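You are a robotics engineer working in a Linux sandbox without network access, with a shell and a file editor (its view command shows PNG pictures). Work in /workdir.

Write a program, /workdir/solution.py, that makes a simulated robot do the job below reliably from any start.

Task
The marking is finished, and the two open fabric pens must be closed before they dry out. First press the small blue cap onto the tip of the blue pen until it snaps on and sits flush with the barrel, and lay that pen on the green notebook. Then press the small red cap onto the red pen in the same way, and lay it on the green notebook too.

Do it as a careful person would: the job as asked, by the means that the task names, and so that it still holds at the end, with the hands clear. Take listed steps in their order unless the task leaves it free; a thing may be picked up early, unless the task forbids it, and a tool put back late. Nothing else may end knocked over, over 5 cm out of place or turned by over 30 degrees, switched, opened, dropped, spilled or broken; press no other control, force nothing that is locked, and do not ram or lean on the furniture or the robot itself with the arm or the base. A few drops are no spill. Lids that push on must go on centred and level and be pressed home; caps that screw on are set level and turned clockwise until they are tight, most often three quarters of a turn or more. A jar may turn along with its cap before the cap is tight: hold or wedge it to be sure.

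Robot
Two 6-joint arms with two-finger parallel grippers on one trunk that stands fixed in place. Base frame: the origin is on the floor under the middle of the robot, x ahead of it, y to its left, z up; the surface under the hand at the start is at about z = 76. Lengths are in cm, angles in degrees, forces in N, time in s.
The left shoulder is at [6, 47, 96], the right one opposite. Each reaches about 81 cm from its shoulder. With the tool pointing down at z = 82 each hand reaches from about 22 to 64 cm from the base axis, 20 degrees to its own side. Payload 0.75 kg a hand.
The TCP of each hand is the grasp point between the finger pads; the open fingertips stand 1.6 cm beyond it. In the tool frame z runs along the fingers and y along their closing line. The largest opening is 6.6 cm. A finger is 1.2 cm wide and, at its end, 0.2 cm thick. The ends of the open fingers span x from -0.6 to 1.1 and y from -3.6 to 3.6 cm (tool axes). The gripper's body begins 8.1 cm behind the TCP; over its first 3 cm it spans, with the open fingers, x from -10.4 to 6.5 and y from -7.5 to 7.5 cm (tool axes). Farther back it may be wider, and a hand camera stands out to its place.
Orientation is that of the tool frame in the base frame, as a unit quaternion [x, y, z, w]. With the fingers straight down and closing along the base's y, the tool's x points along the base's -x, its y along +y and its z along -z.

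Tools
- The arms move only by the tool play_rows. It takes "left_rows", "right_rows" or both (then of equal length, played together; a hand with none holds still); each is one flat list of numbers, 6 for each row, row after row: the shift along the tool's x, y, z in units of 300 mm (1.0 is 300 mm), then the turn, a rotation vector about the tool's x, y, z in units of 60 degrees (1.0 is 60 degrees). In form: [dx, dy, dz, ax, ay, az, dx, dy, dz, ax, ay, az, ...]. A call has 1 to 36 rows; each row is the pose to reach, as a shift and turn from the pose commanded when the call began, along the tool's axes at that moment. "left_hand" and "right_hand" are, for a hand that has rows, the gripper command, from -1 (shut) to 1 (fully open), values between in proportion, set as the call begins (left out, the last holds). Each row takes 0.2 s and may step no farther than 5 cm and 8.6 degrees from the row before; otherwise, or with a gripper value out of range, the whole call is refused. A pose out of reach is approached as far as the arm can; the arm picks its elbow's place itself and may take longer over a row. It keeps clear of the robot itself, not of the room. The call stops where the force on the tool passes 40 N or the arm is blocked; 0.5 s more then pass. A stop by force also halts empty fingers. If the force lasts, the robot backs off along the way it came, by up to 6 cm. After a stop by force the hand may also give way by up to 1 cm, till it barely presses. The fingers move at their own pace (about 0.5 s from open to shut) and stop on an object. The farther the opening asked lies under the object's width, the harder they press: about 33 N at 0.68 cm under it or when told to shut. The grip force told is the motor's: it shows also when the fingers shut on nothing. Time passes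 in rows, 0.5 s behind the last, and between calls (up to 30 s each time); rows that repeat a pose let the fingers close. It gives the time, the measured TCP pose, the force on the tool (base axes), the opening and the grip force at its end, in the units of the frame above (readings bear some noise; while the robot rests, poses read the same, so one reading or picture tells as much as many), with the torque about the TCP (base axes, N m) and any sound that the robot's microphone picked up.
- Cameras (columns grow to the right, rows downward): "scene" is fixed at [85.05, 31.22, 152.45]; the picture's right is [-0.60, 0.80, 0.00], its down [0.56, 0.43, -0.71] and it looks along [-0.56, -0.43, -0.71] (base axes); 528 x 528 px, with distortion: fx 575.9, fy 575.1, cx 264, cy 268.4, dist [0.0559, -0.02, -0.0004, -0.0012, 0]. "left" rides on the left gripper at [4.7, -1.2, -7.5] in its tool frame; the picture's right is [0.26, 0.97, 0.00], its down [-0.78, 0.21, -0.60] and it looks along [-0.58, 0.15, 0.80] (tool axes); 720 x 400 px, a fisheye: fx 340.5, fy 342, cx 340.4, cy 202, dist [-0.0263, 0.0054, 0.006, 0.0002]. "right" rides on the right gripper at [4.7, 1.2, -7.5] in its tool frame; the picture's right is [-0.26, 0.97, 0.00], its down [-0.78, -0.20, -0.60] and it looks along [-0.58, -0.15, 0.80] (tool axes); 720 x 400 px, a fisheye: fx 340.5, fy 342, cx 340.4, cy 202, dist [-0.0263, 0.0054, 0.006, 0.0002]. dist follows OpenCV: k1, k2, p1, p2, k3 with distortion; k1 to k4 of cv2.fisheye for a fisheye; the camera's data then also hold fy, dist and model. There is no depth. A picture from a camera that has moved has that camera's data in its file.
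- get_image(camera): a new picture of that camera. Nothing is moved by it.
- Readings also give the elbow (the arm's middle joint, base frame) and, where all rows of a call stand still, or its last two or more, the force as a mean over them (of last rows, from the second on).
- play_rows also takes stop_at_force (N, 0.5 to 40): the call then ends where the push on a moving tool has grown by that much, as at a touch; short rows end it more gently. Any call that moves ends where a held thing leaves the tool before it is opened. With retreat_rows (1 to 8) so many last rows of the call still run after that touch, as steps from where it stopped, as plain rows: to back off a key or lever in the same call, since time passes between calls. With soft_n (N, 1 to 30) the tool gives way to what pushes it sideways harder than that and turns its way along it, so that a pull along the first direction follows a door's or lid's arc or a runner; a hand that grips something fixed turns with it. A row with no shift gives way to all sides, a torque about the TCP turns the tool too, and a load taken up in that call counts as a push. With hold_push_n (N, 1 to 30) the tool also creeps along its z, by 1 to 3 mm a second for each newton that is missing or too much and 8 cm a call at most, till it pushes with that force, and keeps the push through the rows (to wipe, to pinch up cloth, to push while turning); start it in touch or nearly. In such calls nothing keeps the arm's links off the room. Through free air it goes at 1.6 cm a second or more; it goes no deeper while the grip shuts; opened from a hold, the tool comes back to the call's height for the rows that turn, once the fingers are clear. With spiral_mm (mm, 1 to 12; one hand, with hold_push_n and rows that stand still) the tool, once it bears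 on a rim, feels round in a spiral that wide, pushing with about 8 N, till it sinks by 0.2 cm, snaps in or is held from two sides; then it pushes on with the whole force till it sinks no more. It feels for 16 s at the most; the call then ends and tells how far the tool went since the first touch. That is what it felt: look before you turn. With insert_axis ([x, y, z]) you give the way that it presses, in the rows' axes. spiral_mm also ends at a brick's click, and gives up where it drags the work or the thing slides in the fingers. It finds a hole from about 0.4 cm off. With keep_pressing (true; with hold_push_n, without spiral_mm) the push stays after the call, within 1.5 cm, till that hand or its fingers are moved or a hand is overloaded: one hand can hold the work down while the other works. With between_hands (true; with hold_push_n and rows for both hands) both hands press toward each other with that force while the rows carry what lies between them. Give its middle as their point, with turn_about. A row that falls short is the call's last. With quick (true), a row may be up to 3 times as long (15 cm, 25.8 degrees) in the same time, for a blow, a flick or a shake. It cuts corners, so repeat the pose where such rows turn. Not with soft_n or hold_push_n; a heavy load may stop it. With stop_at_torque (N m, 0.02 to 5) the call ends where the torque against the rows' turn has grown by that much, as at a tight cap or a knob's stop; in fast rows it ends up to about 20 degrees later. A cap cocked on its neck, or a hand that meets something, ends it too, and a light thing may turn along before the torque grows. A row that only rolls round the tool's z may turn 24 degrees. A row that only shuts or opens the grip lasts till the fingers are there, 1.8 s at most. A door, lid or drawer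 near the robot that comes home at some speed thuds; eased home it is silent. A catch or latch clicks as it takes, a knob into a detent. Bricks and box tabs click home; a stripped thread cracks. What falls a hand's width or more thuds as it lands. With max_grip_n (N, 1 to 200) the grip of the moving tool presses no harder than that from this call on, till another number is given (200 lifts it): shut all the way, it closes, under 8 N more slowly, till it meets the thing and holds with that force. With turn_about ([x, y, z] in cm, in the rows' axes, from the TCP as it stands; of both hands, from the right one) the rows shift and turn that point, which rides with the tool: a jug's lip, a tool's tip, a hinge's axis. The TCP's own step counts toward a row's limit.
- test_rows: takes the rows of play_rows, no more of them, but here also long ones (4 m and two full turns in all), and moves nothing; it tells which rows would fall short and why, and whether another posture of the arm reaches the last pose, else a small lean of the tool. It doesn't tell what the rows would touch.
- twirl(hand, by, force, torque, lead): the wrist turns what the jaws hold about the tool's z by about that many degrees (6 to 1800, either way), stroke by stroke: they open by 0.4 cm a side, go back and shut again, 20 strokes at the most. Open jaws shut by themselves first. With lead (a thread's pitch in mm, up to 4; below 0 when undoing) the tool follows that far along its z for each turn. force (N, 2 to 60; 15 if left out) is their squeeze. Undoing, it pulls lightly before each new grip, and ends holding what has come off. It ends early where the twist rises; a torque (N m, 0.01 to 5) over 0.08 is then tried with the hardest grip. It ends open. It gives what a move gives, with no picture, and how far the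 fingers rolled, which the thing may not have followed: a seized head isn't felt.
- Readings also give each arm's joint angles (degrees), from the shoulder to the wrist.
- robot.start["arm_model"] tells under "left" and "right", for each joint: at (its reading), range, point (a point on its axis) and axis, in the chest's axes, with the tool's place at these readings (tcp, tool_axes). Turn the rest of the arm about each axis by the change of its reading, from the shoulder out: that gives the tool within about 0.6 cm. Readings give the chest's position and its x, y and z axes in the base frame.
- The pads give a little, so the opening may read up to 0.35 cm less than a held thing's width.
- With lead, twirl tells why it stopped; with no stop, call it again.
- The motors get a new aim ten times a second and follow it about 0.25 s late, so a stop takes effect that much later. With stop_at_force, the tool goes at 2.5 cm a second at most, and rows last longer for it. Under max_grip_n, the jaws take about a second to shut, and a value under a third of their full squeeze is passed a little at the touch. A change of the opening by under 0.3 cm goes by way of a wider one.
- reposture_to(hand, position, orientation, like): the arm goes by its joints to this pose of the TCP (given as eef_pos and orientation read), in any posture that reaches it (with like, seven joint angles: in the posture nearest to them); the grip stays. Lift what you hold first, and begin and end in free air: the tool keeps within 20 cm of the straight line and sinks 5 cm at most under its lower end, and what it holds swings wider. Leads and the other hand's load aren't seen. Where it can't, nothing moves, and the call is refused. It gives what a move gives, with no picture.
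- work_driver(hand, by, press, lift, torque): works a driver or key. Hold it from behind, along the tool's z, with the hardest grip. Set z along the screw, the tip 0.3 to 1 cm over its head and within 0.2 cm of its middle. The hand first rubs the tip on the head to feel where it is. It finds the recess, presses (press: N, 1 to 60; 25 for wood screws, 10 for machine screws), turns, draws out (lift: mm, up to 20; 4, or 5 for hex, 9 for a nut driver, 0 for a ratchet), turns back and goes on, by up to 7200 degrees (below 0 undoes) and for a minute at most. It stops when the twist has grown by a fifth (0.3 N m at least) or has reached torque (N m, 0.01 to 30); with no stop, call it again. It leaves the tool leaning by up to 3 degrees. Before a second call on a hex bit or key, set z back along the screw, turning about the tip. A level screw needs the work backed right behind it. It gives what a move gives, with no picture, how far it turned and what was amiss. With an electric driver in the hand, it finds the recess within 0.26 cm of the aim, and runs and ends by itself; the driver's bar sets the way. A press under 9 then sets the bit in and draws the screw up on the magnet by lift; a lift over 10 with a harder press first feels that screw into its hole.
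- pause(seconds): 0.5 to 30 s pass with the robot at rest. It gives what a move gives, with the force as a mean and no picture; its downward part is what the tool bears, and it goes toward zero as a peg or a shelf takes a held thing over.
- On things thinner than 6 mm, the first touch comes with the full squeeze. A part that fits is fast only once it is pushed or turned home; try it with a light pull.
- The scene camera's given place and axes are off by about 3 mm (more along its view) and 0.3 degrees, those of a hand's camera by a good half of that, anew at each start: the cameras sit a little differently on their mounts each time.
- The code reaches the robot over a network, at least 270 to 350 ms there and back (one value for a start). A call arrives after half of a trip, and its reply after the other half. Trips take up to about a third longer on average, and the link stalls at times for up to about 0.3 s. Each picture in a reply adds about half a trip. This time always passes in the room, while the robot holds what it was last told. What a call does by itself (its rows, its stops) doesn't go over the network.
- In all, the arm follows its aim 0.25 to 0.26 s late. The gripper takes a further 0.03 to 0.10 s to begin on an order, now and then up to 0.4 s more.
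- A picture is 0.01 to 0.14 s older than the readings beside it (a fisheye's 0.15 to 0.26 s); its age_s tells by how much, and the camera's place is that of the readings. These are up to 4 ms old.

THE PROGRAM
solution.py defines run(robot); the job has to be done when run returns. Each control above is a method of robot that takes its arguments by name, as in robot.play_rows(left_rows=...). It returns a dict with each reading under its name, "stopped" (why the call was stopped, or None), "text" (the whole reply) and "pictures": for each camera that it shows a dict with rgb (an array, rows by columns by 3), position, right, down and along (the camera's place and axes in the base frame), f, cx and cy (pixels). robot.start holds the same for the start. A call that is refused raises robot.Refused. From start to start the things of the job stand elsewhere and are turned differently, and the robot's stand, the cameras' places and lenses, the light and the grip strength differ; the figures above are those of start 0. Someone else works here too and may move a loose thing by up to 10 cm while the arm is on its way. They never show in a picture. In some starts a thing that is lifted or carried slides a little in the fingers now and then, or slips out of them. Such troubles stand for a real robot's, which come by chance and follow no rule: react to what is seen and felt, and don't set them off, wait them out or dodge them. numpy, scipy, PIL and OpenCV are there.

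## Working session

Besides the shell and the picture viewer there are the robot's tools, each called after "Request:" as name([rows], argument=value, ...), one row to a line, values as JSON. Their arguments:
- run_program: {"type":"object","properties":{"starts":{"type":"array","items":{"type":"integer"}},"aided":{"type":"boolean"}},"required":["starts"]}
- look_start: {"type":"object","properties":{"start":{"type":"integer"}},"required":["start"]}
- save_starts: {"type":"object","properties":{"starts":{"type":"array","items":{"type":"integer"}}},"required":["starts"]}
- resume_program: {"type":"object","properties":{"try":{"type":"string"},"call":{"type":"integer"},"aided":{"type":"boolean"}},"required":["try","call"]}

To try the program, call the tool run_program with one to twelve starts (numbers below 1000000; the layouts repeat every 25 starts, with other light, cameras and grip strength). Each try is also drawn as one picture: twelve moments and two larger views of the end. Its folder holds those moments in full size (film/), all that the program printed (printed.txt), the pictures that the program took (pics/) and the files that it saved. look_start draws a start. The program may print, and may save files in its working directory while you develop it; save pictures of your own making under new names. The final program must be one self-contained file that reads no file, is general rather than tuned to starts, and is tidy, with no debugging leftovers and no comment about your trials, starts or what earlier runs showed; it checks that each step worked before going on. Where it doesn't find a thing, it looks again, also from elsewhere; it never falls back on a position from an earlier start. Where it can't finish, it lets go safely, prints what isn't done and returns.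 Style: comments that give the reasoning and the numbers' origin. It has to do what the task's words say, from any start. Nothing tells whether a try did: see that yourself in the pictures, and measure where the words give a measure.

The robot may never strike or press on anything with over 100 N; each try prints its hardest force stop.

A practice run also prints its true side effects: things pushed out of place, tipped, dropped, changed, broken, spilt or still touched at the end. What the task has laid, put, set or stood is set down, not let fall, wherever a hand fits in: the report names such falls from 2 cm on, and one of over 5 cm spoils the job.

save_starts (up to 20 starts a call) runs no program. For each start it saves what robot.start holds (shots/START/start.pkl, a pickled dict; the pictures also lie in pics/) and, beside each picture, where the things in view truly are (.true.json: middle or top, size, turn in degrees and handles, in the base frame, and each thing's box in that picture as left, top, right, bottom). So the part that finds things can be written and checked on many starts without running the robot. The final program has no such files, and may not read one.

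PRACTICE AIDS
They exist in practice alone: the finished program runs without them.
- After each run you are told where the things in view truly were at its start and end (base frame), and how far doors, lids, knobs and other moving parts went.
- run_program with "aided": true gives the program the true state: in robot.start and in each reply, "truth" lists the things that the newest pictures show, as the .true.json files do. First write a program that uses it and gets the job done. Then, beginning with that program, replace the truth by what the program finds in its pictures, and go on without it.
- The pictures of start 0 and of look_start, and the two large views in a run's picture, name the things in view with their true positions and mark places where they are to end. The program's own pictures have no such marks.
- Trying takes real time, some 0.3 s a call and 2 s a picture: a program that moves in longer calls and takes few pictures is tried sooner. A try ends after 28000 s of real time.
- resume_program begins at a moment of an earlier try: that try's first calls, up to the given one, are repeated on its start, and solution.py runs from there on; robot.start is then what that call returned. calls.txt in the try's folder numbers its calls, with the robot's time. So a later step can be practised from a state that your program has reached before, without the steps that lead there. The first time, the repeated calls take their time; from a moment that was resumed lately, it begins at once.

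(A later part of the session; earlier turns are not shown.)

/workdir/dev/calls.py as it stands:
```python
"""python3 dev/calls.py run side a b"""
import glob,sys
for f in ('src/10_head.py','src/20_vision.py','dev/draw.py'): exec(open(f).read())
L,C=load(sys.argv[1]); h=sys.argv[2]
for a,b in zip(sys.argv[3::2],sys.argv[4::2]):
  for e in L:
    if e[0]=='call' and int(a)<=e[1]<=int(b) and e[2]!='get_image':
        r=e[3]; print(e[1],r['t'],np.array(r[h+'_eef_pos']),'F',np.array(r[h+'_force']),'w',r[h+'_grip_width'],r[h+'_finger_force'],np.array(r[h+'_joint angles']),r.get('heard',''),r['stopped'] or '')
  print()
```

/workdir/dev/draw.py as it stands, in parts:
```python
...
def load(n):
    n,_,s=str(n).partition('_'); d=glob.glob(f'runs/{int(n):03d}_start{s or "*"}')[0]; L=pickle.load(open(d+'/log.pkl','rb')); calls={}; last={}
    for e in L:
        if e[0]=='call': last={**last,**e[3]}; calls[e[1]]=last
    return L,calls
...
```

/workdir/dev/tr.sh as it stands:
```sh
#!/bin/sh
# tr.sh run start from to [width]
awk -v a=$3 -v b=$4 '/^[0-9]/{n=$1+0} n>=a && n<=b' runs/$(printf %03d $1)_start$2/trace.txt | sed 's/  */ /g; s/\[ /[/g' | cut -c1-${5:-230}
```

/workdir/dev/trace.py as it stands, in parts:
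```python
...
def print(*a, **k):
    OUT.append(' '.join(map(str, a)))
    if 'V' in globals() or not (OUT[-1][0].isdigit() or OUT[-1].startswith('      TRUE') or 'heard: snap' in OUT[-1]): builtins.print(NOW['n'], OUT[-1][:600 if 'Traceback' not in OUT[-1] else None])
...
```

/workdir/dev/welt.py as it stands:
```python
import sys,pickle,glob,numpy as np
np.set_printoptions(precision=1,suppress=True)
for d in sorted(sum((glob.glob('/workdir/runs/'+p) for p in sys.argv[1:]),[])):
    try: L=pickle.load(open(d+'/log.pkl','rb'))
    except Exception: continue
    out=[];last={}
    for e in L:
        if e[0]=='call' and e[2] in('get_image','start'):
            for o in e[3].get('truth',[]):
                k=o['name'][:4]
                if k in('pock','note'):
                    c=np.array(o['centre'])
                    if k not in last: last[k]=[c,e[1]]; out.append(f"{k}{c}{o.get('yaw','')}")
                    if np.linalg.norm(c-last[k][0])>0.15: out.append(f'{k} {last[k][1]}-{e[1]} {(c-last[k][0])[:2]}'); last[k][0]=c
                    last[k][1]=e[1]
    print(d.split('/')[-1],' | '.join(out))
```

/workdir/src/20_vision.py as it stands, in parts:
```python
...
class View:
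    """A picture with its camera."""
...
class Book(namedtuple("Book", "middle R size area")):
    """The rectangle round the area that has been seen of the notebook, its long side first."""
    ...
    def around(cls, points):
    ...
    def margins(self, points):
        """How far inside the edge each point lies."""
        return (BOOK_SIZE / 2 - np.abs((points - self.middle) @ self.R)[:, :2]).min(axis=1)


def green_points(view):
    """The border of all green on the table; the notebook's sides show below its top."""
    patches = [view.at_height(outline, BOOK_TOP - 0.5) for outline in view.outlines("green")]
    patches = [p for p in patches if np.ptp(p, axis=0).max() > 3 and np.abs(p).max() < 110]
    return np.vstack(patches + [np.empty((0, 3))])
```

Request:
run_program(starts=[22,24,10,5,8,6,14,17,18,11], aided=true)

```text
start 22: the program ran to its end; ended at 302 s after 182 calls; force stops 0; side effects: none; picture: runs/027_start22/film.png
truly, at the start (base frame, cm): blue fabric pen middle [41.3, 3.7, 76.5], turned -3.0 degrees; notebook middle [51.6, -24.2, 76.7], turned 76.0 degrees; red fabric pen middle [33.3, 3.7, 76.5], turned -3.0 degrees; pen cap middle [37.0, -17.0, 77.7], turned -90.0 degrees; pen cap middle [31.0, -17.0, 77.7], turned -90.0 degrees; pocket welt piece middle [67.0, -22.0, 76.1], its own corners [[58.0, -17.0, 76.0], [58.0, -27.0, 76.0], [76.0, -27.0, 76.1], [76.0, -17.0, 76.0]], 100% lying open; pattern weight middle [59.0, 13.5, 77.5], turned -90.0 degrees
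truly, at the end (base frame, cm): blue fabric pen middle [51.2, -21.2, 77.9], turned -121.0 degrees; notebook middle [51.6, -24.2, 76.7], turned 76.0 degrees; red fabric pen middle [50.6, -24.7, 77.9], turned -120.0 degrees; pen cap middle [55.6, -27.6, 78.0], turned -121.0 degrees; pen cap middle [56.2, -24.2, 78.0], turned -121.0 degrees; pattern weight middle [59.0, 13.5, 77.5], turned -90.0 degrees; pocket welt piece middle [67.0, -22.0, 76.1], its own corners [[58.0, -17.0, 76.0], [58.0, -27.0, 76.0], [76.0, -27.0, 76.1], [76.0, -17.0, 76.0]], 100% lying open
180 Both pens are capped and lie on the notebook.

start 24: the program ran to its end; ended at 339 s after 204 calls; force stops 0; side effects: none; picture: runs/027_start24/film.png
truly, at the start (base frame, cm): blue fabric pen middle [46.3, 8.7, 76.5], turned -3.0 degrees; notebook middle [56.2, -22.1, 76.7], turned 86.0 degrees; red fabric pen middle [38.3, 8.7, 76.5], turned -3.0 degrees; pen cap middle [36.0, -12.0, 77.7], turned -90.0 degrees; pen cap middle [42.0, -12.0, 77.7], turned -90.0 degrees; pattern weight middle [64.0, 18.5, 77.5], turned -90.0 degrees; pattern weight middle [71.5, 18.7, 77.5], turned -70.0 degrees
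truly, at the end (base frame, cm): blue fabric pen middle [55.2, -20.6, 77.9], turned -116.0 degrees; notebook middle [55.7, -23.0, 76.7], turned 87.0 degrees; red fabric pen middle [54.9, -24.7, 77.9], turned -116.0 degrees; pen cap middle [60.0, -27.3, 78.0], turned -117.0 degrees; pen cap middle [60.4, -23.0, 78.0], turned -116.0 degrees; pattern weight middle [64.0, 18.5, 77.5], turned -90.0 degrees
202 Both pens are capped and lie on the notebook.

start 10: the program ran to its end; ended at 348 s after 204 calls; force stops 0; side effects: none; picture: runs/027_start10/film.png
truly, at the start (base frame, cm): blue fabric pen middle [46.3, 8.7, 76.5], turned -3.0 degrees; notebook middle [55.6, -20.6, 76.7], turned 98.0 degrees; red fabric pen middle [38.3, 8.7, 76.5], turned -3.0 degrees; pen cap middle [42.0, -12.0, 77.7], turned -90.0 degrees; pen cap middle [36.0, -12.0, 77.7], turned -90.0 degrees; pattern weight middle [64.0, 18.5, 77.5], turned -90.0 degrees; pattern weight middle [71.5, 18.7, 77.5], turned -70.0 degrees; pocket welt piece middle [72.0, -17.0, 76.1], its own corners [[63.0, -12.0, 76.0], [63.0, -22.0, 76.0], [81.0, -22.0, 76.1], [81.0, -12.0, 76.0]], 100% lying open
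truly, at the end (base frame, cm): blue fabric pen middle [56.2, -21.3, 77.9], turned -71.0 degrees; notebook middle [55.6, -20.6, 76.7], turned 98.0 degrees; red fabric pen middle [55.8, -17.3, 77.9], turned -71.0 degrees; pen cap middle [61.7, -19.4, 78.0], turned -71.0 degrees; pen cap middle [61.3, -15.4, 78.0], turned -71.0 degrees; pattern weight middle [64.0, 18.5, 77.5], turned -90.0 degrees
120 Trying again: the red cap is not where it was seen.
202 Both pens are capped and lie on the notebook.

start 5: the program ran to its end; ended at 425 s after 242 calls; force stops 0; side effects: none; picture: runs/027_start5/film.png
truly, at the start (base frame, cm): blue fabric pen middle [74.2, -40.7, 76.5], turned -48.0 degrees; notebook middle [63.6, -68.2, 76.7], turned -128.0 degrees; red fabric pen middle [68.6, -35.0, 76.5], turned -48.0 degrees; pen cap middle [52.3, -48.1, 77.7], turned -135.0 degrees; pen cap middle [56.6, -52.3, 77.7], turned -135.0 degrees
truly, at the end (base frame, cm): blue fabric pen middle [61.6, -69.4, 77.9], turned -137.0 degrees; notebook middle [63.6, -68.2, 76.7], turned -128.0 degrees; red fabric pen middle [64.5, -65.8, 77.9], turned -142.0 degrees
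240 Both pens are capped and lie on the notebook.

start 8: the program ran to its end; ended at 352 s after 207 calls; force stops 0; side effects: none; picture: runs/027_start8/film.png
truly, at the start (base frame, cm): blue fabric pen middle [41.3, 13.7, 76.5], turned -3.0 degrees; notebook middle [50.0, -15.3, 76.7], turned -92.0 degrees; red fabric pen middle [33.3, 13.7, 76.5], turned -3.0 degrees; pen cap middle [31.0, -7.0, 77.7], turned -90.0 degrees; pen cap middle [37.0, -7.0, 77.7], turned -90.0 degrees; pattern weight middle [59.0, 23.5, 77.5], turned -90.0 degrees; pocket welt piece middle [67.0, -12.0, 76.1], its own corners [[58.0, -7.0, 76.0], [58.0, -17.0, 76.0], [76.0, -17.0, 76.1], [76.0, -7.0, 76.0]], 100% lying open; pattern weight middle [66.5, 23.7, 77.5], turned -70.0 degrees
truly, at the end (base frame, cm): blue fabric pen middle [51.9, -19.3, 77.9], turned -79.0 degrees; notebook middle [49.9, -15.5, 76.7], turned -92.0 degrees; red fabric pen middle [52.4, -15.4, 77.9], turned -79.0 degrees; pen cap middle [57.6, -18.2, 78.0], turned -80.0 degrees; pen cap middle [58.1, -14.3, 78.0], turned -80.0 degrees; pattern weight middle [66.5, 23.7, 77.5], turned -70.0 degrees
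205 Both pens are capped and lie on the notebook.

start 6: the program ran to its end; ended at 316 s after 183 calls; force stops 0; side effects: none; picture: runs/027_start6/film.png
truly, at the start (base frame, cm): blue fabric pen middle [41.3, 8.7, 76.5], turned -3.0 degrees; notebook middle [53.5, -19.6, 76.7], turned -101.0 degrees; red fabric pen middle [33.3, 8.7, 76.5], turned -3.0 degrees; pen cap middle [37.0, -12.0, 77.7], turned -90.0 degrees; pen cap middle [31.0, -12.0, 77.7], turned -90.0 degrees; pattern weight middle [59.0, 18.5, 77.5], turned -90.0 degrees; pocket welt piece middle [67.0, -17.0, 76.1], its own corners [[58.0, -12.0, 76.0], [58.0, -22.0, 76.0], [76.0, -22.0, 76.1], [76.0, -12.0, 76.0]], 100% lying open; pattern weight middle [66.5, 18.7, 77.5], turned -70.0 degrees
truly, at the end (base frame, cm): blue fabric pen middle [53.4, -17.8, 77.9], turned -120.0 degrees; notebook middle [53.5, -19.6, 76.7], turned -101.0 degrees; red fabric pen middle [52.9, -21.7, 77.9], turned -120.0 degrees; pen cap middle [57.9, -24.6, 78.0], turned -121.0 degrees; pen cap middle [58.4, -20.7, 78.0], turned -120.0 degrees; pattern weight middle [59.0, 18.5, 77.5], turned -90.0 degrees; pattern weight middle [66.5, 18.7, 77.5], turned -70.0 degrees; pocket welt piece middle [67.0, -17.0, 76.1], its own corners [[58.0, -12.0, 76.0], [58.0, -22.0, 76.0], [76.0, -22.0, 76.1], [76.0, -12.0, 76.0]], 100% lying open
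181 Both pens are capped and lie on the notebook.

start 14: the program ran to its end; ended at 320 s after 195 calls; force stops 0; side effects: none; picture: runs/027_start14/film.png
truly, at the start (base frame, cm): blue fabric pen middle [41.3, 13.7, 76.5], turned -3.0 degrees; notebook middle [50.1, -14.4, 76.7], turned 94.0 degrees; red fabric pen middle [33.3, 13.7, 76.5], turned -3.0 degrees; pen cap middle [31.0, -7.0, 77.7], turned -90.0 degrees; pen cap middle [37.0, -7.0, 77.7], turned -90.0 degrees; pattern weight middle [59.0, 23.5, 77.5], turned -90.0 degrees
truly, at the end (base frame, cm): blue fabric pen middle [50.1, -17.0, 77.9], turned -75.0 degrees; notebook middle [50.1, -14.4, 76.7], turned 94.0 degrees; red fabric pen middle [49.9, -13.5, 77.9], turned -75.0 degrees; pen cap middle [55.7, -15.5, 78.0], turned -76.0 degrees; pen cap middle [55.5, -12.0, 78.0], turned -75.0 degrees; pattern weight middle [59.0, 23.5, 77.5], turned -90.0 degrees; pattern weight middle [66.5, 23.7, 77.5], turned -70.0 degrees
193 Both pens are capped and lie on the notebook.

start 17: the program ran to its end; ended at 343 s after 194 calls; force stops 0; side effects: none; picture: runs/027_start17/film.png
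truly, at the start (base frame, cm): blue fabric pen middle [41.3, 13.7, 76.5], turned -3.0 degrees; notebook middle [49.0, -18.2, 76.7], turned -90.0 degrees; red fabric pen middle [33.3, 13.7, 76.5], turned -3.0 degrees; pattern weight middle [59.0, 23.5, 77.5], turned -90.0 degrees; pen cap middle [31.0, -7.0, 77.7], turned -90.0 degrees; pen cap middle [37.0, -7.0, 77.7], turned -90.0 degrees; pattern weight middle [66.5, 23.7, 77.5], turned -70.0 degrees; pattern weight middle [74.0, 23.3, 77.5], turned -50.0 degrees; pattern weight middle [81.5, 23.6, 77.5], turned -30.0 degrees; pocket welt piece middle [67.0, -12.0, 76.1], its own corners [[58.0, -7.0, 76.0], [58.0, -17.0, 76.0], [76.0, -17.0, 76.1], [76.0, -7.0, 76.0]], 100% lying open
truly, at the end (base frame, cm): blue fabric pen middle [48.5, -21.0, 77.9], turned -80.0 degrees; notebook middle [49.0, -18.2, 76.7], turned -90.0 degrees; red fabric pen middle [48.8, -16.6, 77.9], turned -77.0 degrees; pen cap middle [54.2, -19.7, 78.0], turned -79.0 degrees; pen cap middle [54.4, -15.2, 78.0], turned -79.0 degrees; pattern weight middle [66.5, 23.7, 77.5], turned -70.0 degrees
192 Both pens are capped and lie on the notebook.

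start 18: the program ran to its end; ended at 323 s after 188 calls; force stops 0; side effects: none; picture: runs/027_start18/film.png
truly, at the start (base frame, cm): blue fabric pen middle [46.3, 8.7, 76.5], turned -3.0 degrees; notebook middle [60.6, -19.4, 76.7], turned -78.0 degrees; red fabric pen middle [38.3, 8.7, 76.5], turned -3.0 degrees; pen cap middle [36.0, -12.0, 77.7], turned -90.0 degrees; pen cap middle [42.0, -12.0, 77.7], turned -90.0 degrees; pattern weight middle [64.0, 18.5, 77.5], turned -90.0 degrees
truly, at the end (base frame, cm): blue fabric pen middle [60.7, -21.5, 77.9], turned -66.0 degrees; notebook middle [60.6, -19.4, 76.7], turned -78.0 degrees; red fabric pen middle [60.1, -17.6, 77.9], turned -64.0 degrees; pattern weight middle [64.0, 18.5, 77.5], turned -90.0 degrees; pen cap middle [65.8, -18.9, 78.0], turned -64.0 degrees; pen cap middle [65.3, -15.0, 78.0], turned -64.0 degrees
95 Trying again: the red pen is not before the left hand.
186 Both pens are capped and lie on the notebook.

start 11: the program ran to its end; ended at 326 s after 190 calls; force stops 0; side effects: none; picture: runs/027_start11/film.png
truly, at the start (base frame, cm): blue fabric pen middle [46.3, 18.7, 76.5], turned -3.0 degrees; notebook middle [43.8, -18.8, 76.6], turned 21.0 degrees; red fabric pen middle [38.3, 18.7, 76.5], turned -3.0 degrees; pen cap middle [36.0, -2.0, 77.7], turned -90.0 degrees; pen cap middle [42.0, -2.0, 77.7], turned -90.0 degrees; pattern weight middle [64.0, 28.5, 77.5], turned -90.0 degrees
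truly, at the end (base frame, cm): blue fabric pen middle [46.9, -18.3, 77.9], turned 40.0 degrees; notebook middle [43.8, -18.8, 76.6], turned 21.0 degrees; red fabric pen middle [43.1, -20.0, 77.9], turned 41.0 degrees; pen cap middle [39.4, -15.7, 77.9], turned 41.0 degrees; pen cap middle [43.1, -14.0, 77.9], turned 40.0 degrees; pattern weight middle [64.0, 28.5, 77.5], turned -90.0 degrees
188 Both pens are capped and lie on the notebook.
```

```bash
cd /workdir && cp solution.py dev/solution_run027.py; python3 dev/welt.py '027*'; python3 dev/fall.py '027*' | cut -c1-62; grep -H "lower right" runs/027*/trace.txt | cut -c1-120; python3 dev/calls.py 027_24 right 84 100 186 200
```

```text
027_start10 note[ 55.6 -20.6  76.7]98.0 | pock[ 72.  -17.   76.1]
027_start11 note[ 43.8 -18.8  76.6]21.0 | pock[72.  -7.  76.1]
027_start14 note[ 50.1 -14.4  76.7]94.0 | pock[ 67.  -12.   76.1]
027_start17 note[ 49.  -18.2  76.7]-90.0 | pock[ 67.  -12.   76.1]
027_start18 note[ 60.6 -19.4  76.7]-78.0 | pock[ 72.  -17.   76.1]
027_start22 note[ 51.6 -24.2  76.7]76.0 | pock[ 67.  -22.   76.1]
027_start24 note[ 56.2 -22.1  76.7]86.0 | pock[ 72.  -17.   76.1] | note 90-101 [-0.5 -0.9] | pock 90-101 [ 0.5 -0.3]
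027_start5 note[ 63.6 -68.2  76.7]-128.0 | pock[ 74.2 -77.1  76.1]
027_start6 note[ 53.5 -19.6  76.7]-101.0 | pock[ 67.  -17.   76.1]
027_start8 note[ 50.  -15.3  76.7]-92.0 | pock[ 67.  -12.   76.1] | note 192-203 [-0.1 -0.2]
027_start10 blue fall tail 1.6 mid 1.8 cap 2.0  w 0.73 depth h
027_start10 red fall tail 1.2 mid 1.5 cap 1.7  w 0.83 depth he
027_start11 blue fall tail 0.8 mid 1.1 cap 1.5  w 0.87 depth h
027_start11 red fall tail 0.6 mid 1.0 cap 1.6  w 0.9 depth hel
027_start14 blue fall tail 1.0 mid 1.0 cap 1.0  w 0.9 depth he
027_start14 red fall tail 1.1 mid 1.1 cap 1.1  w 0.89 depth he
027_start17 blue fall tail 0.9 mid 0.9 cap 0.9  w 0.88 depth h
027_start17 red fall tail 0.7 mid 0.7 cap 0.7  w 0.86 depth he
027_start18 blue fall tail 1.1 mid 1.2 cap 1.3  w 0.86 depth h
027_start18 red fall tail 0.8 mid 0.9 cap 1.1  w 0.86 depth he
027_start22 blue fall tail 1.4 mid 1.3 cap 1.2  w 0.74 depth h
027_start22 red fall tail 1.7 mid 1.6 cap 1.5  w 0.68 depth he
027_start24 blue fall tail 0.9 mid 0.7 cap 0.4  w 0.88 depth h
027_start24 red fall tail 1.0 mid 0.8 cap 0.5  w 0.88 depth he
027_start5 blue fall tail 1.2 mid 1.0 cap 0.9  w 0.81 depth he
027_start5 red fall tail 1.7 mid 0.6 cap -0.5  w 0.88 depth he
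027_start6 blue fall tail 1.3 mid 1.2 cap 1.1  w 0.76 depth he
027_start6 red fall tail 1.2 mid 1.0 cap 0.9  w 0.82 depth hel
027_start8 blue fall tail 0.6 mid 0.5 cap 0.4  w 0.9 depth hel
027_start8 red fall tail 0.7 mid 0.5 cap 0.3  w 0.9 depth held
1.0289999999999992 0.33938031763789633 1.789999999999992
runs/027_start10/trace.txt:94 162s lower right 77.75 -> None  tips 77.71 at [ 54.98 -22.31  79.49] lead [-0.06 -0.14 -0.
runs/027_start10/trace.txt:195 335s lower right 77.75 -> None  tips 77.69 at [ 54.49 -18.31  79.47] lead [-0.09 -0.21 -0
runs/027_start11/trace.txt:91 152s lower right 77.75 -> None  tips 77.84 at [ 48.02 -19.41  79.62] lead [-0.04 -0.39 -0.
runs/027_start11/trace.txt:182 313s lower right 77.75 -> None  tips 77.73 at [ 44.03 -21.33  79.52] lead [-0.05 -0.31 -0
runs/027_start14/trace.txt:89 144s lower right 77.75 -> None  tips 77.71 at [ 48.37 -17.6   79.5 ] lead [-0.03 -0.25 -0.
runs/027_start14/trace.txt:186 307s lower right 77.75 -> None  tips 77.71 at [ 48.25 -13.52  79.5 ] lead [-0.07 -0.25 -0
runs/027_start17/trace.txt:93 170s lower right 77.75 -> None  tips 77.82 at [ 46.74 -21.11  79.61] lead [-0.03 -0.26 -0.
runs/027_start17/trace.txt:186 330s lower right 77.75 -> None  tips 77.57 at [ 47.   -16.63  79.35] lead [-0.06 -0.32 -0
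runs/027_start18/trace.txt:85 147s lower right 77.75 -> None  tips 78.03 at [ 59.05 -22.49  79.81] lead [-0.04 -0.37 -0.
runs/027_start18/trace.txt:179 308s lower right 77.75 -> None  tips 77.83 at [ 58.37 -18.49  79.61] lead [-0.01 -0.38 -0
runs/027_start22/trace.txt:84 137s lower right 77.75 -> None  tips 77.65 at [ 50.43 -20.37  79.43] lead [-0.19 -0.16 -0.
runs/027_start22/trace.txt:174 289s lower right 77.75 -> None  tips 77.67 at [ 49.64 -24.21  79.45] lead [-0.21 -0.12 -0
runs/027_start24/trace.txt:96 158s lower right 77.75 -> None  tips 77.74 at [ 54.25 -18.67  79.52] lead [-0.07 -0.26 -0.
runs/027_start24/trace.txt:196 327s lower right 77.75 -> None  tips 77.83 at [ 53.62 -23.14  79.61] lead [-0.13 -0.25 -0
runs/027_start5/trace.txt:13 22s lower right -> None  tips 75.99 at [ 72.92 -41.82  77.7 ] lead [ 0.17 -0.34  0.24]
runs/027_start5/trace.txt:119 212s lower right 77.75 -> None  tips 77.59 at [ 60.91 -68.07  79.36] lead [-0.16 -0.41  0.
runs/027_start5/trace.txt:135 238s lower right -> None  tips 75.97 at [ 67.78 -35.99  77.76] lead [ 0.1  -0.26 -0.06]
runs/027_start5/trace.txt:233 409s lower right 77.75 -> None  tips 77.56 at [ 63.47 -64.92  79.35] lead [ 0.   -0.36  0.
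runs/027_start6/trace.txt:89 156s lower right 77.75 -> None  tips 77.75 at [ 52.49 -16.92  79.53] lead [ 0.1  -0.23 -0.5
runs/027_start6/trace.txt:175 303s lower right 77.75 -> None  tips 77.77 at [ 51.67 -20.92  79.55] lead [ 0.16 -0.22 -0.
runs/027_start8/trace.txt:105 182s lower right 77.75 -> None  tips 77.77 at [ 50.01 -18.3   79.56] lead [ 0.   -0.25 -0.
runs/027_start8/trace.txt:198 339s lower right 77.75 -> None  tips 77.72 at [ 50.2  -14.01  79.5 ] lead [ 0.07 -0.16 -0.
84 135.1 [33.09  0.59 94.44] F [-4.5 -8.   4. ] w 0.88 33.2 [ 62.7  28.4   0.  120.8   7.3 -61.3  -1.3]  
85 136.8 [33.1   0.61 94.45] F [-3.9 -6.8  3.9] w 0.88 33.0 [ 62.7  28.5   0.  120.7   7.3 -61.3  -1.3]  
86 141.6 [33.09  0.65 94.43] F [-0.4 -2.6  2.9] w 0.88 33.3 [ 62.7  28.5   0.  120.6   7.3 -61.3  -1.3]  
88 147.5 [ 53.98 -19.03  86.59] F [-14.8 -11.4  -0.1] w 0.88 32.8 [ 36.   38.    0.   72.6 -19.1  58.8  63.4]  
91 150.5 [ 54.09 -19.01  85.84] F [-6.1 -4.1  3.1] w 0.88 33.0 [ 36.   39.    0.   72.5 -19.4  58.2  63.9]  
92 152.7 [ 54.25 -18.67  81.44] F [1.7 2.6 4.9] w 0.88 33.2 [ 36.2  43.2   0.   73.8 -20.7  52.7  66.1]  
93 153.8 [ 54.29 -18.64  80.61] F [2.7 1.9 5. ] w 0.88 32.6 [ 36.2  44.1   0.   73.8 -20.9  51.8  66.6]  
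94 155.2 [ 54.28 -18.62  80.34] F [3.4 2.6 5.4] w 0.88 33.1 [ 36.2  44.4   0.   73.9 -21.   51.5  66.7]  
95 156.7 [ 54.29 -18.64  80.01] F [3.2 3.  5.6] w 0.88 33.2 [ 36.2  44.7   0.   74.  -21.1  51.1  66.9]  
96 158.4 [ 54.25 -18.67  79.52] F [1.  1.7 5. ] w 0.88 33.7 [ 36.2  45.2   0.   74.  -21.3  50.7  67. ]  
97 160.0 [ 54.34 -18.67  79.47] F [-1.7 -0.6  5.7] w 1.67 0.0 [ 36.1  45.2   0.   74.1 -21.4  50.4  67.1]  
98 161.7 [ 53.67 -19.15  82.89] F [ 0.6  1.  -7.8] w 2.99 0.2 [ 36.2  41.9   0.   72.9 -19.6  57.2  64.2]  
99 162.7 [ 53.67 -19.14  83.03] F [ 0.2  0.2 -9. ] w 2.99 0.1 [ 36.2  41.8   0.   72.8 -19.6  57.3  64.2]  
100 164.4 [ 50.59 -17.38  85.07] F [-16.8 -10.3   0.1] w 6.6 0.0 [33.7 43.   0.  64.2 -0.2 72.6 52.7]  

186 310.0 [32.79  0.66 94.33] F [-2.3 -3.7  3. ] w 0.88 32.9 [ 63.1  28.7   0.  120.9   7.5 -62.   -0.6]  
188 315.5 [ 53.39 -23.01  86.77] F [-15.1  -9.1  -0.2] w 0.88 33.3 [ 32.5  32.9   0.   81.6 -18.9  54.2  60.7]  
191 318.4 [ 53.6  -22.93  86.02] F [-2.5 -2.3  5.2] w 0.88 32.5 [ 32.5  33.9   0.   81.4 -19.2  53.4  61.3]  
192 320.7 [ 53.94 -22.63  81.4 ] F [2.5 2.8 3.9] w 0.88 33.2 [ 32.6  38.8   0.   82.2 -21.   47.8  64.1]  
193 322.9 [ 53.68 -23.06  81.12] F [2.4 2.4 5.8] w 0.88 32.3 [ 32.3  38.3   0.   83.8 -21.2  46.7  64.2]  
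194 323.9 [ 53.68 -23.09  80.34] F [2.7 2.4 4.3] w 0.88 32.6 [ 32.3  39.2   0.   84.  -21.6  45.8  64.8]  
195 325.4 [ 53.6  -23.15  79.83] F [-1.8 -1.3  4.8] w 0.88 32.6 [ 32.3  39.7   0.   84.  -21.7  45.5  65. ]  
196 326.8 [ 53.62 -23.14  79.61] F [-2.8 -1.1  5.1] w 0.88 33.5 [ 32.3  40.    0.   84.1 -21.8  45.2  65.1]  
197 328.6 [ 53.68 -23.13  79.57] F [0.9 1.2 5.6] w 1.67 0.0 [ 32.3  40.    0.   84.1 -22.1  45.   65.3]  
198 330.3 [ 53.22 -23.63  83.15] F [ 0.5  0.  -8.6] w 2.99 0.0 [ 32.1  36.4   0.   82.7 -19.9  51.9  62.3]  
199 332.0 [ 50.27 -22.02  85.24] F [-17.3  -9.9   1. ] w 6.6 0.0 [29.4 37.3  0.  74.3  0.1 68.4 48.2]  
```

```bash
cd /workdir && dev/tr.sh 27 10 116 128 190; dev/tr.sh 24 41 114 124 190; dev/tr.sh 24 42 120 128 190; dev/tr.sh 27 18 90 100 190; python3 dev/masks.py red cap 027_10:120 024_41:116 024_42:122
```

```text
116 194s held_match view116 pen[2.15 0. 1.25][-1. 0. 0.01] -> [pen[2. 0.11 1.19][-1. -0. -0.01] a1.00 f1.00 c42.0, False] gain 0.9
 TRUE [('red fab', [32.5, 20.0, 83.9], 38.0, 89)]
120 208s resting_rods view120 red cap [36.72 -11.41 76.51] 14 -> [] 
Trying again: the red cap is not where it was seen.
121 208s resting_rods view121 red cap [42.69 -11.47 76.5 ] 65 -> [cap[36.73 -11.41 76.51][-0.91 0.41 0.02]] 
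 TRUE [('red fab', [28.6, 30.8, 96.7], -19.0, 85)]
124 216s resting_rods view124 red cap [42.69 -11.47 76.5 ] 65 -> [cap[36.65 -11.46 76.49][-0.88 0.47 0.01], cap[16.26 45.88 77.79][-0.09 -0.03 1. ]] 
126 219s overlook right [27.86 -20.94 96.01] -> view126 
126 219s resting_rods view126 red cap [42.69 -11.47 76.5 ] 65 -> [cap[34.98 -13.03 77.61][-0.02 -0. 1. ]] 
127 219s held_match view127 pen[2.15 0. 1.25][-1. 0. 0.01] -> [pen[2.01 0.13 1.32][-1. 0. -0.03] a1.00 f0.98 c36.6, False] gain 1.4
 TRUE [('red fab', [28.5, 30.9, 96.7], -18.0, 85)]
114 184s held_match view114 pen[2.26 0. 1.45][-1. 0. -0.] -> [pen[2.21 -0.08 1.51][-1. -0. -0.02] a1.00 f0.98 c56.7, False] gain 0.1
116 190s resting_rods view116 red cap [31.71 -7.04 77.64] 14 -> [] 
Trying again: the red cap is not where it was seen.
117 190s resting_rods view117 red cap [37.66 -7.06 77.66] 65 -> [cap[31.72 -7.05 77.66][0.02 0.01 1. ], cap[25.45 20.42 76.6 ][0.22 -0.98 0. ]] 
120 198s resting_rods view120 red cap [37.66 -7.06 77.66] 65 -> [cap[31.69 -7.03 77.63][0.02 0. 1. ]] 
122 201s overlook right [27.86 -20.95 96. ] -> view122 
122 201s resting_rods view122 red cap [37.66 -7.06 77.66] 65 -> [cap[31.21 -7.06 77.65][-0.01 -0.01 1. ]] 
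123 201s held_match view123 pen[2.26 0. 1.45][-1. 0. -0.] -> [pen[2.19 -0.02 1.53][-1. -0. -0.02] a1.00 f0.96 c82.1, False] gain 0.3
120 202s held_match view120 pen[2.11 0. 1.4 ][-1. 0. 0.02] -> [pen[1.99 -0.15 1.46][-1. 0.01 -0.02] a1.00 f0.98 c53.7, False] gain 1.7
122 208s resting_rods view122 red cap [31.28 -7.22 77.66] 14 -> [] 
Trying again: the red cap is not where it was seen.
123 208s resting_rods view123 red cap [37.14 -7.1 77.63] 65 -> [cap[31.3 -7.09 77.65][-0.02 0.02 1. ]] 
127 218s resting_rods view127 red cap [37.14 -7.1 77.63] 65 -> [cap[31.26 -7.2 77.65][-0.02 0.02 1. ], cap[37.93 29.25 76.69][-0.82 0.57 -0.03]] 
90 154s resting_rods view90 blue capped [60.61 -21.69 79.29] 14 -> [capped[60.95 -21.06 77.3 ][0.9 0.44 0.06]] 
90 154s lies_on_book right -> True 
93 161s resting_rods view93 red pen [37.57 8.71 76.48] 14 -> [pen[38.1 8.25 76.32][0.02 1. -0.03]] 
94 164s settle left P[38.14 10.5 79.67]z[0. 0. -1.]x[-0.02 -1. 0. ] -> None tips 78.05 at [38.24 10.47 79.66] lead [-0.25 0.18 -0.7 ]
 TRUE [('red fab', [32.1, 1.2, 76.5], -8.0, 90)]
95 164s sight left pen[38.1 8.25 76.32][0.02 1. -0.03] 0.60 0.30 RAISED Setback('the red pen is not before the left hand')
Trying again: the red pen is not before the left hand.
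98 168s resting_rods view98 red pen [38.1 8.25 76.32] 14 -> [pen[32.37 0.74 76.39][0.1 0.99 -0.01]] 
100 171s resting_rods view100 red pen [32.37 0.74 76.39] 14 -> [pen[31.96 0.75 76.27][0.11 0.99 0. ]] 
027_10:120 120 85 [1.31 1.37 0.  ] (array([ 37.19, -13.05,  77.55]), array([0.03, 0.01, 1.  ]), np.float64(0.99), np.float64(0.16), np.float64(111.3))
024_41:116 116 111 [1.58 2.21 0.  ] (array([30.72, -7.48, 77.32]), array([-0.01, -0.03,  1.  ]), np.float64(1.0), np.float64(0.46), np.float64(81.3))
024_42:122 122 145 [2.13 4.21 0.  ] (array([31.6 , -5.18, 76.42]), array([-0.52, -0.86, -0.  ]), np.float64(0.98), np.float64(0.55), np.float64(45.3))
```

View /tmp/m.png

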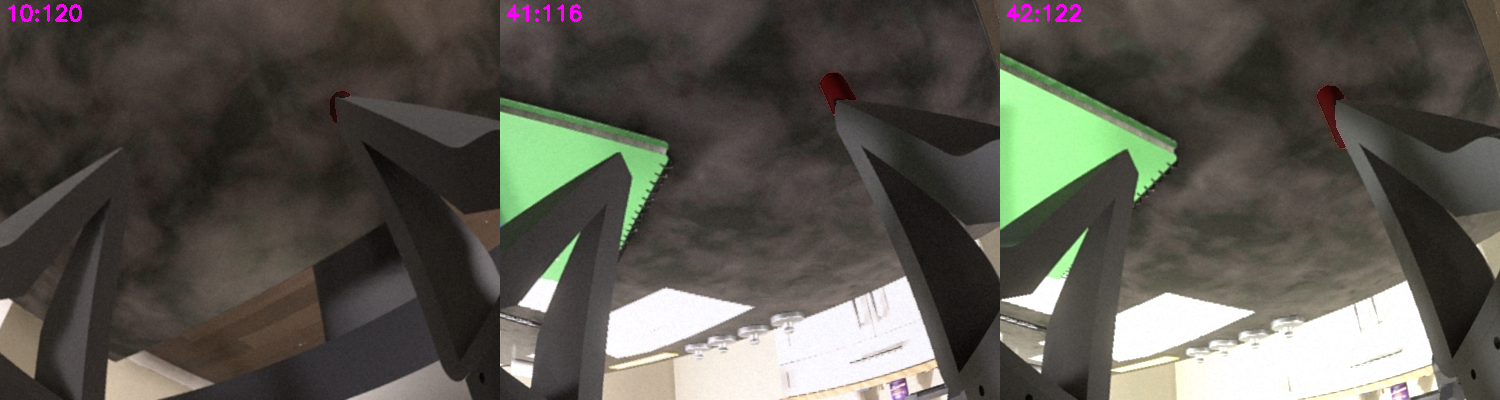

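```bash
cd /workdir && grep -n "find_book\|laying_pose\|set_down" runs/024_start45/trace.txt | cut -c1-150; cat > dev/moves.py <<'EOF'
# when loose things were moved by someone else: the hand's distance at the pictures before and after
import sys,pickle,glob,numpy as np
np.set_printoptions(precision=1,suppress=True)
for d in sorted(sum((glob.glob('/workdir/runs/'+p) for p in sys.argv[1:]),[])):
    try: L=pickle.load(open(d+'/log.pkl','rb'))
    except Exception: continue
    last={}; rd={}; near={}
    for e in L:
        if e[0]!='call': continue
        rd.update({k:np.array(v) for k,v in e[3].items() if k.endswith('eef_pos')})
        for k in last: near[k]=min(near[k],*(np.linalg.norm(p-last[k][0]) for p in rd.values()))
        if e[2] in('get_image','start'):
            for o in e[3].get('truth',[]):
                k=o['name'][:7]
                if k in('blue fa','red fab','noteboo'):
                    c=np.array(o['centre'])
                    if k in last and np.linalg.norm(c-last[k][0])>1.5 and abs(c[2]-last[k][0][2])<.3 and c[2]<78.2 and (near[k]>2.9 or k=='noteboo'):
                        print(d.split('/')[-1],k,last[k][1],e[1],c-last[k][0],f'nearest before {last[k][2]:.1f} after {near[k]:.1f}')
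                    near.setdefault(k,99); last[k]=(c,e[1],near[k])
EOF
python3 dev/moves.py '01*' '02*'
```

```text
5:1 0s find_book  -> None [ 39.33 -20.69  76.85] [21.28 15.66]
40:78 134s laying_pose  right -> P[ 41.98 -22.74  78.59]z[-0.1   0.33 -0.94]x[ 0.27 -0.9  -0.35] 
42:82 140s find_book  -> None [ 31.42 -24.62  76.85] [21.26 15.99]
43:82 140s laying_pose  right -> P[ 33.92 -26.85  78.59]z[-0.08  0.34 -0.94]x[ 0.21 -0.91 -0.35] 
46:96 165s set_down  right P[ 33.92 -26.85  78.59]z[-0.08  0.34 -0.94]x[ 0.21 -0.91 -0.35] -> None 
83:174 301s laying_pose  right -> P[ 29.95 -26.81  78.58]z[-0.08  0.34 -0.94]x[ 0.21 -0.91 -0.35] 
85:177 308s laying_pose  right -> P[ 29.95 -26.81  78.58]z[-0.08  0.34 -0.94]x[ 0.21 -0.91 -0.35] 
88:191 332s set_down  right P[ 29.95 -26.81  78.58]z[-0.08  0.34 -0.94]x[ 0.21 -0.91 -0.35] -> None 
010_start6 blue fa 4 6 [-4.2 -5.7  0. ] nearest before 9.9 after 4.3
010_start7 blue fa 4 6 [-4.1  6.1  0. ] nearest before 10.5 after 3.8
011_start5 blue fa 3 6 [6.3 3.1 0. ] nearest before 12.8 after 3.4
012_start11 blue fa 3 5 [-5.   5.4  0. ] nearest before 10.1 after 3.6
013_start5 blue fa 3 6 [ 8.3 -3.3  0. ] nearest before 12.8 after 3.8
013_start5 blue fa 26 37 [-0.3 -1.7  0. ] nearest before 3.8 after 3.8
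016_start14 red fab 94 96 [-5.1 -4.9  0. ] nearest before 8.7 after 5.0
016_start19 red fab 98 100 [-6.7  6.1  0. ] nearest before 8.4 after 4.2
016_start20 blue fa 6 8 [-0.7 -7.1  0. ] nearest before 9.1 after 4.6
016_start22 blue fa 3 5 [-1.  -8.7  0. ] nearest before 9.4 after 4.0
016_start23 blue fa 3 5 [-5.2 -0.8  0. ] nearest before 9.9 after 4.3
016_start24 blue fa 3 5 [0.6 7.3 0. ] nearest before 9.3 after 4.4
018_start22 red fab 103 105 [-6.2  4.5  0. ] nearest before 8.5 after 4.0
018_start24 blue fa 3 5 [6.7 1.8 0. ] nearest before 9.3 after 4.4
018_start28 blue fa 3 5 [-3.  -5.7  0. ] nearest before 10.1 after 4.2
019_start26 red fab 104 107 [-5.9 -2.6  0. ] nearest before 8.3 after 3.8
020_start38 blue fa 3 5 [-5.1 -3.9  0. ] nearest before 9.2 after 3.9
023_start22 red fab 129 131 [ 5.5 -6.5  0. ] nearest before 8.3 after 4.1
025_start0 blue fa 3 5 [ 5.5 -7.   0. ] nearest before 10.2 after 3.5
025_start5 red fab 196 198 [-0.3 -5.6  0. ] nearest before 7.9 after 3.8
027_start18 red fab 93 95 [-6.2 -7.5  0. ] nearest before 8.3 after 3.6
```

```bash
cd /workdir && cat > dev/excess.py <<'EOF'
import sys,pickle,glob,re
exec(''.join(open(f).read() for f in sorted(glob.glob('/workdir/src/*.py'))))
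np.set_printoptions(precision=1,suppress=True,linewidth=200)
for d in sorted(sum((glob.glob('/workdir/runs/'+p) for p in sys.argv[1:]),[])):
    try: L=pickle.load(open(d+'/log.pkl','rb')); T=open(d+'/trace.txt').read()
    except Exception: continue
    C={e[1]:e[3] for e in L if e[0]=='call' and e[2]=='get_image'}; V=lambda n:View(list(C[n]['pictures'].values())[0])
    fb=[int(x) for x in re.findall(r'^(\d+) \d+s find_book',T,re.M)]; n=fb[0]
    book=Book.around(np.vstack([green_points(V(k)) for k in C if (k==1 if n==1 else 1<k<=n)]))
    out=[]
    for k in map(int,re.findall(r'^(\d+) \d+s laying_pose',T,re.M)):
        if k in C and 'scene' in C[k]['pictures'] and k-1 in C:
            out.append(np.array([-np.sort(np.append(book.margins(green_points(V(j))),[9]*21))[20] for j in(k-1,k)]))
    tr=[o['centre'] for o in L[0][3].get('truth',[]) if o['name']=='notebook']
    print(d.split('/')[-1],fb,book.size,(book.middle-tr[0])[:2] if tr else '',*out)
EOF
python3 dev/excess.py '01[89]*' '02[347]*'
```

```text
018_start20 [1] [21.5 15.4] [-0.6  0.1] [0.2 0.2] [0.1 0.2]
018_start22 [1] [21.4 14.9] [-0.   0.7] [0.9 0.1] [0.7 0.1]
018_start24 [1] [21.9 15. ] [-0.4  0.4] [1.6 0.4] [1.4 0.4]
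018_start25 [1] [21.7 15.6] [-0.6  0.1] [2.  0.2] [2.  0.3]
018_start26 [1] [21.5 15.7] [-0.2  0.1] [1.6 0.2]
018_start27 [1] [21.4 15.3] [-0.3  0.2] [0.7 0.1] [0.5 0.1]
018_start28 [1] [21.4 15. ] [-0.4 -0. ] [0.7 0.1] [0.3 0.1]
018_start29 [1] [21.5 15.1] [-0.6 -0. ] [0.4 0.1] [0.6 0.1]
018_start30 [1] [21.1 16. ] [ 0.1 -0.2] [0.5 0. ] [0.7 0.2]
018_start5 [1] [20.9 15.1] [ 0.1 -0.2] [ 0.6 -0.1] [ 0.6 -0.1]
019_start10 [1] [21.2 15. ] [0.7 0.8] [1. 0.] [1.3 0.1]
019_start22 [1] [21.4 14.9] [-0.   0.7] [0.9 0.1] [0.7 0.1]
019_start26 [1] [21.5 15.7] [-0.2  0.1] [1.7 0.2] [0.7 0.1]
019_start27 [1] [21.4 15.3] [-0.3  0.2] [0.6 0.1] [0.4 0.1]
019_start31 [1] [21.6 15.4] [-0.1 -0.3] [0.8 0.2] [0.6 0.1]
019_start32 [1] [21.2 15.3] [-0.4 -0.3] [0.3 0. ] [0.3 0. ]
019_start33 [3] [22.7 15.6] [ 1.4 -0.1] [ 1.1 -0. ] [1.3 0.6]
019_start5 [1] [20.9 15.1] [ 0.1 -0.2] [ 0.6 -0.1] [ 0.3 -0.1]
023_start1 [1] [21.3 15.3] [-0.9  0.5] [1.  0.1] [0.9 0.1]
023_start12 [1] [22.2 15.7] [ 0.1 -1.1] [0.1 0.6] [0.8 0.6]
023_start22 [1] [21.4 14.9] [-0.   0.7] [0.9 0.1] [0.8 0.1]
023_start34 [1] [21.3 15.1] [ 0.1 -0.8] [0.6 0.1] [0.5 0.1]
023_start35 [1] [21.9 15.1] [-0.3 -0.1] [0.2 1.3] [0.6 1.4]
023_start36 [1] [21.3 15.5] [0.5 0.4] [0.2 0.1] [0.1 0.1]
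023_start39 [1] [21.7 15.3] [0.3 0.7] [0.7 0.2] [1.6 0.4]
023_start5 [1] [20.9 15.1] [ 0.1 -0.2] [ 0.6 -0.1] [ 0.3 -0.1]
024_start40 [1] [21.5 15.3]  [0.6 0.2] [0.6 0.3]
024_start41 [1] [21.8 15.3]  [0.5 0.4] [0.4 0.4] [0.5 0.5]
024_start42 [3] [21.7 15.5]  [-0.   0.8] [0.1 0.7]
024_start43 [1] [21.8 15.3]  [0.7 0.4] [0.6 0.5]
024_start44 [3] [21.2 14.9]  [ 0.8 -1.1] [ 1.2 -1.1]
024_start45 [1, 82] [21.3 15.7]  [7.8 7.8] [7.  8.5]
024_start46 [1] [21.6 15.4]  [1.  0.1] [0.8 0.1]
024_start47 [1] [21.3 15. ]  [1.5 0.1] [1.4 0.1]
024_start48 [1] [20.9 15.3]  [ 1.5 -0.2] [ 2.6 -0.2]
024_start49 [1] [21.8 15.2]  [1.7 0.3] [1.7 0.3]
027_start10 [1] [21.2 15. ] [0.7 0.8] [0.9 0. ] [1.3 0. ]
027_start11 [1] [21.8 15.4] [0.6 0.1] [0.5 0.3] [0.3 0.3]
027_start14 [1] [21.4 15.5] [ 0.  -0.8] [0.7 0.1] [0.8 0.1]
027_start17 [1] [21.6 15.2] [-0.3 -0.3] [0.4 0.1] [0.3 0.1]
027_start18 [1] [21.6 15.2] [-0.3 -0.6] [0.8 0.2] [0.6 0.2]
027_start22 [1] [21.4 14.9] [-0.   0.7] [0.9 0.1] [0.7 0.1]
027_start24 [1] [21.9 15. ] [-0.4  0.4] [1.6 0.4] [1.8 0.8]
027_start5 [1] [20.9 15.1] [ 0.1 -0.2] [ 0.6 -0.1] [ 0.2 -0.1]
027_start6 [1] [21.2 15.2] [ 0.3 -0.5] [0.7 0.1] [0.5 0.1]
027_start8 [3] [20.8 15.5] [ 2.4 -0.3] [ 1.2 -2.5] [ 1.1 -1.8]
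```

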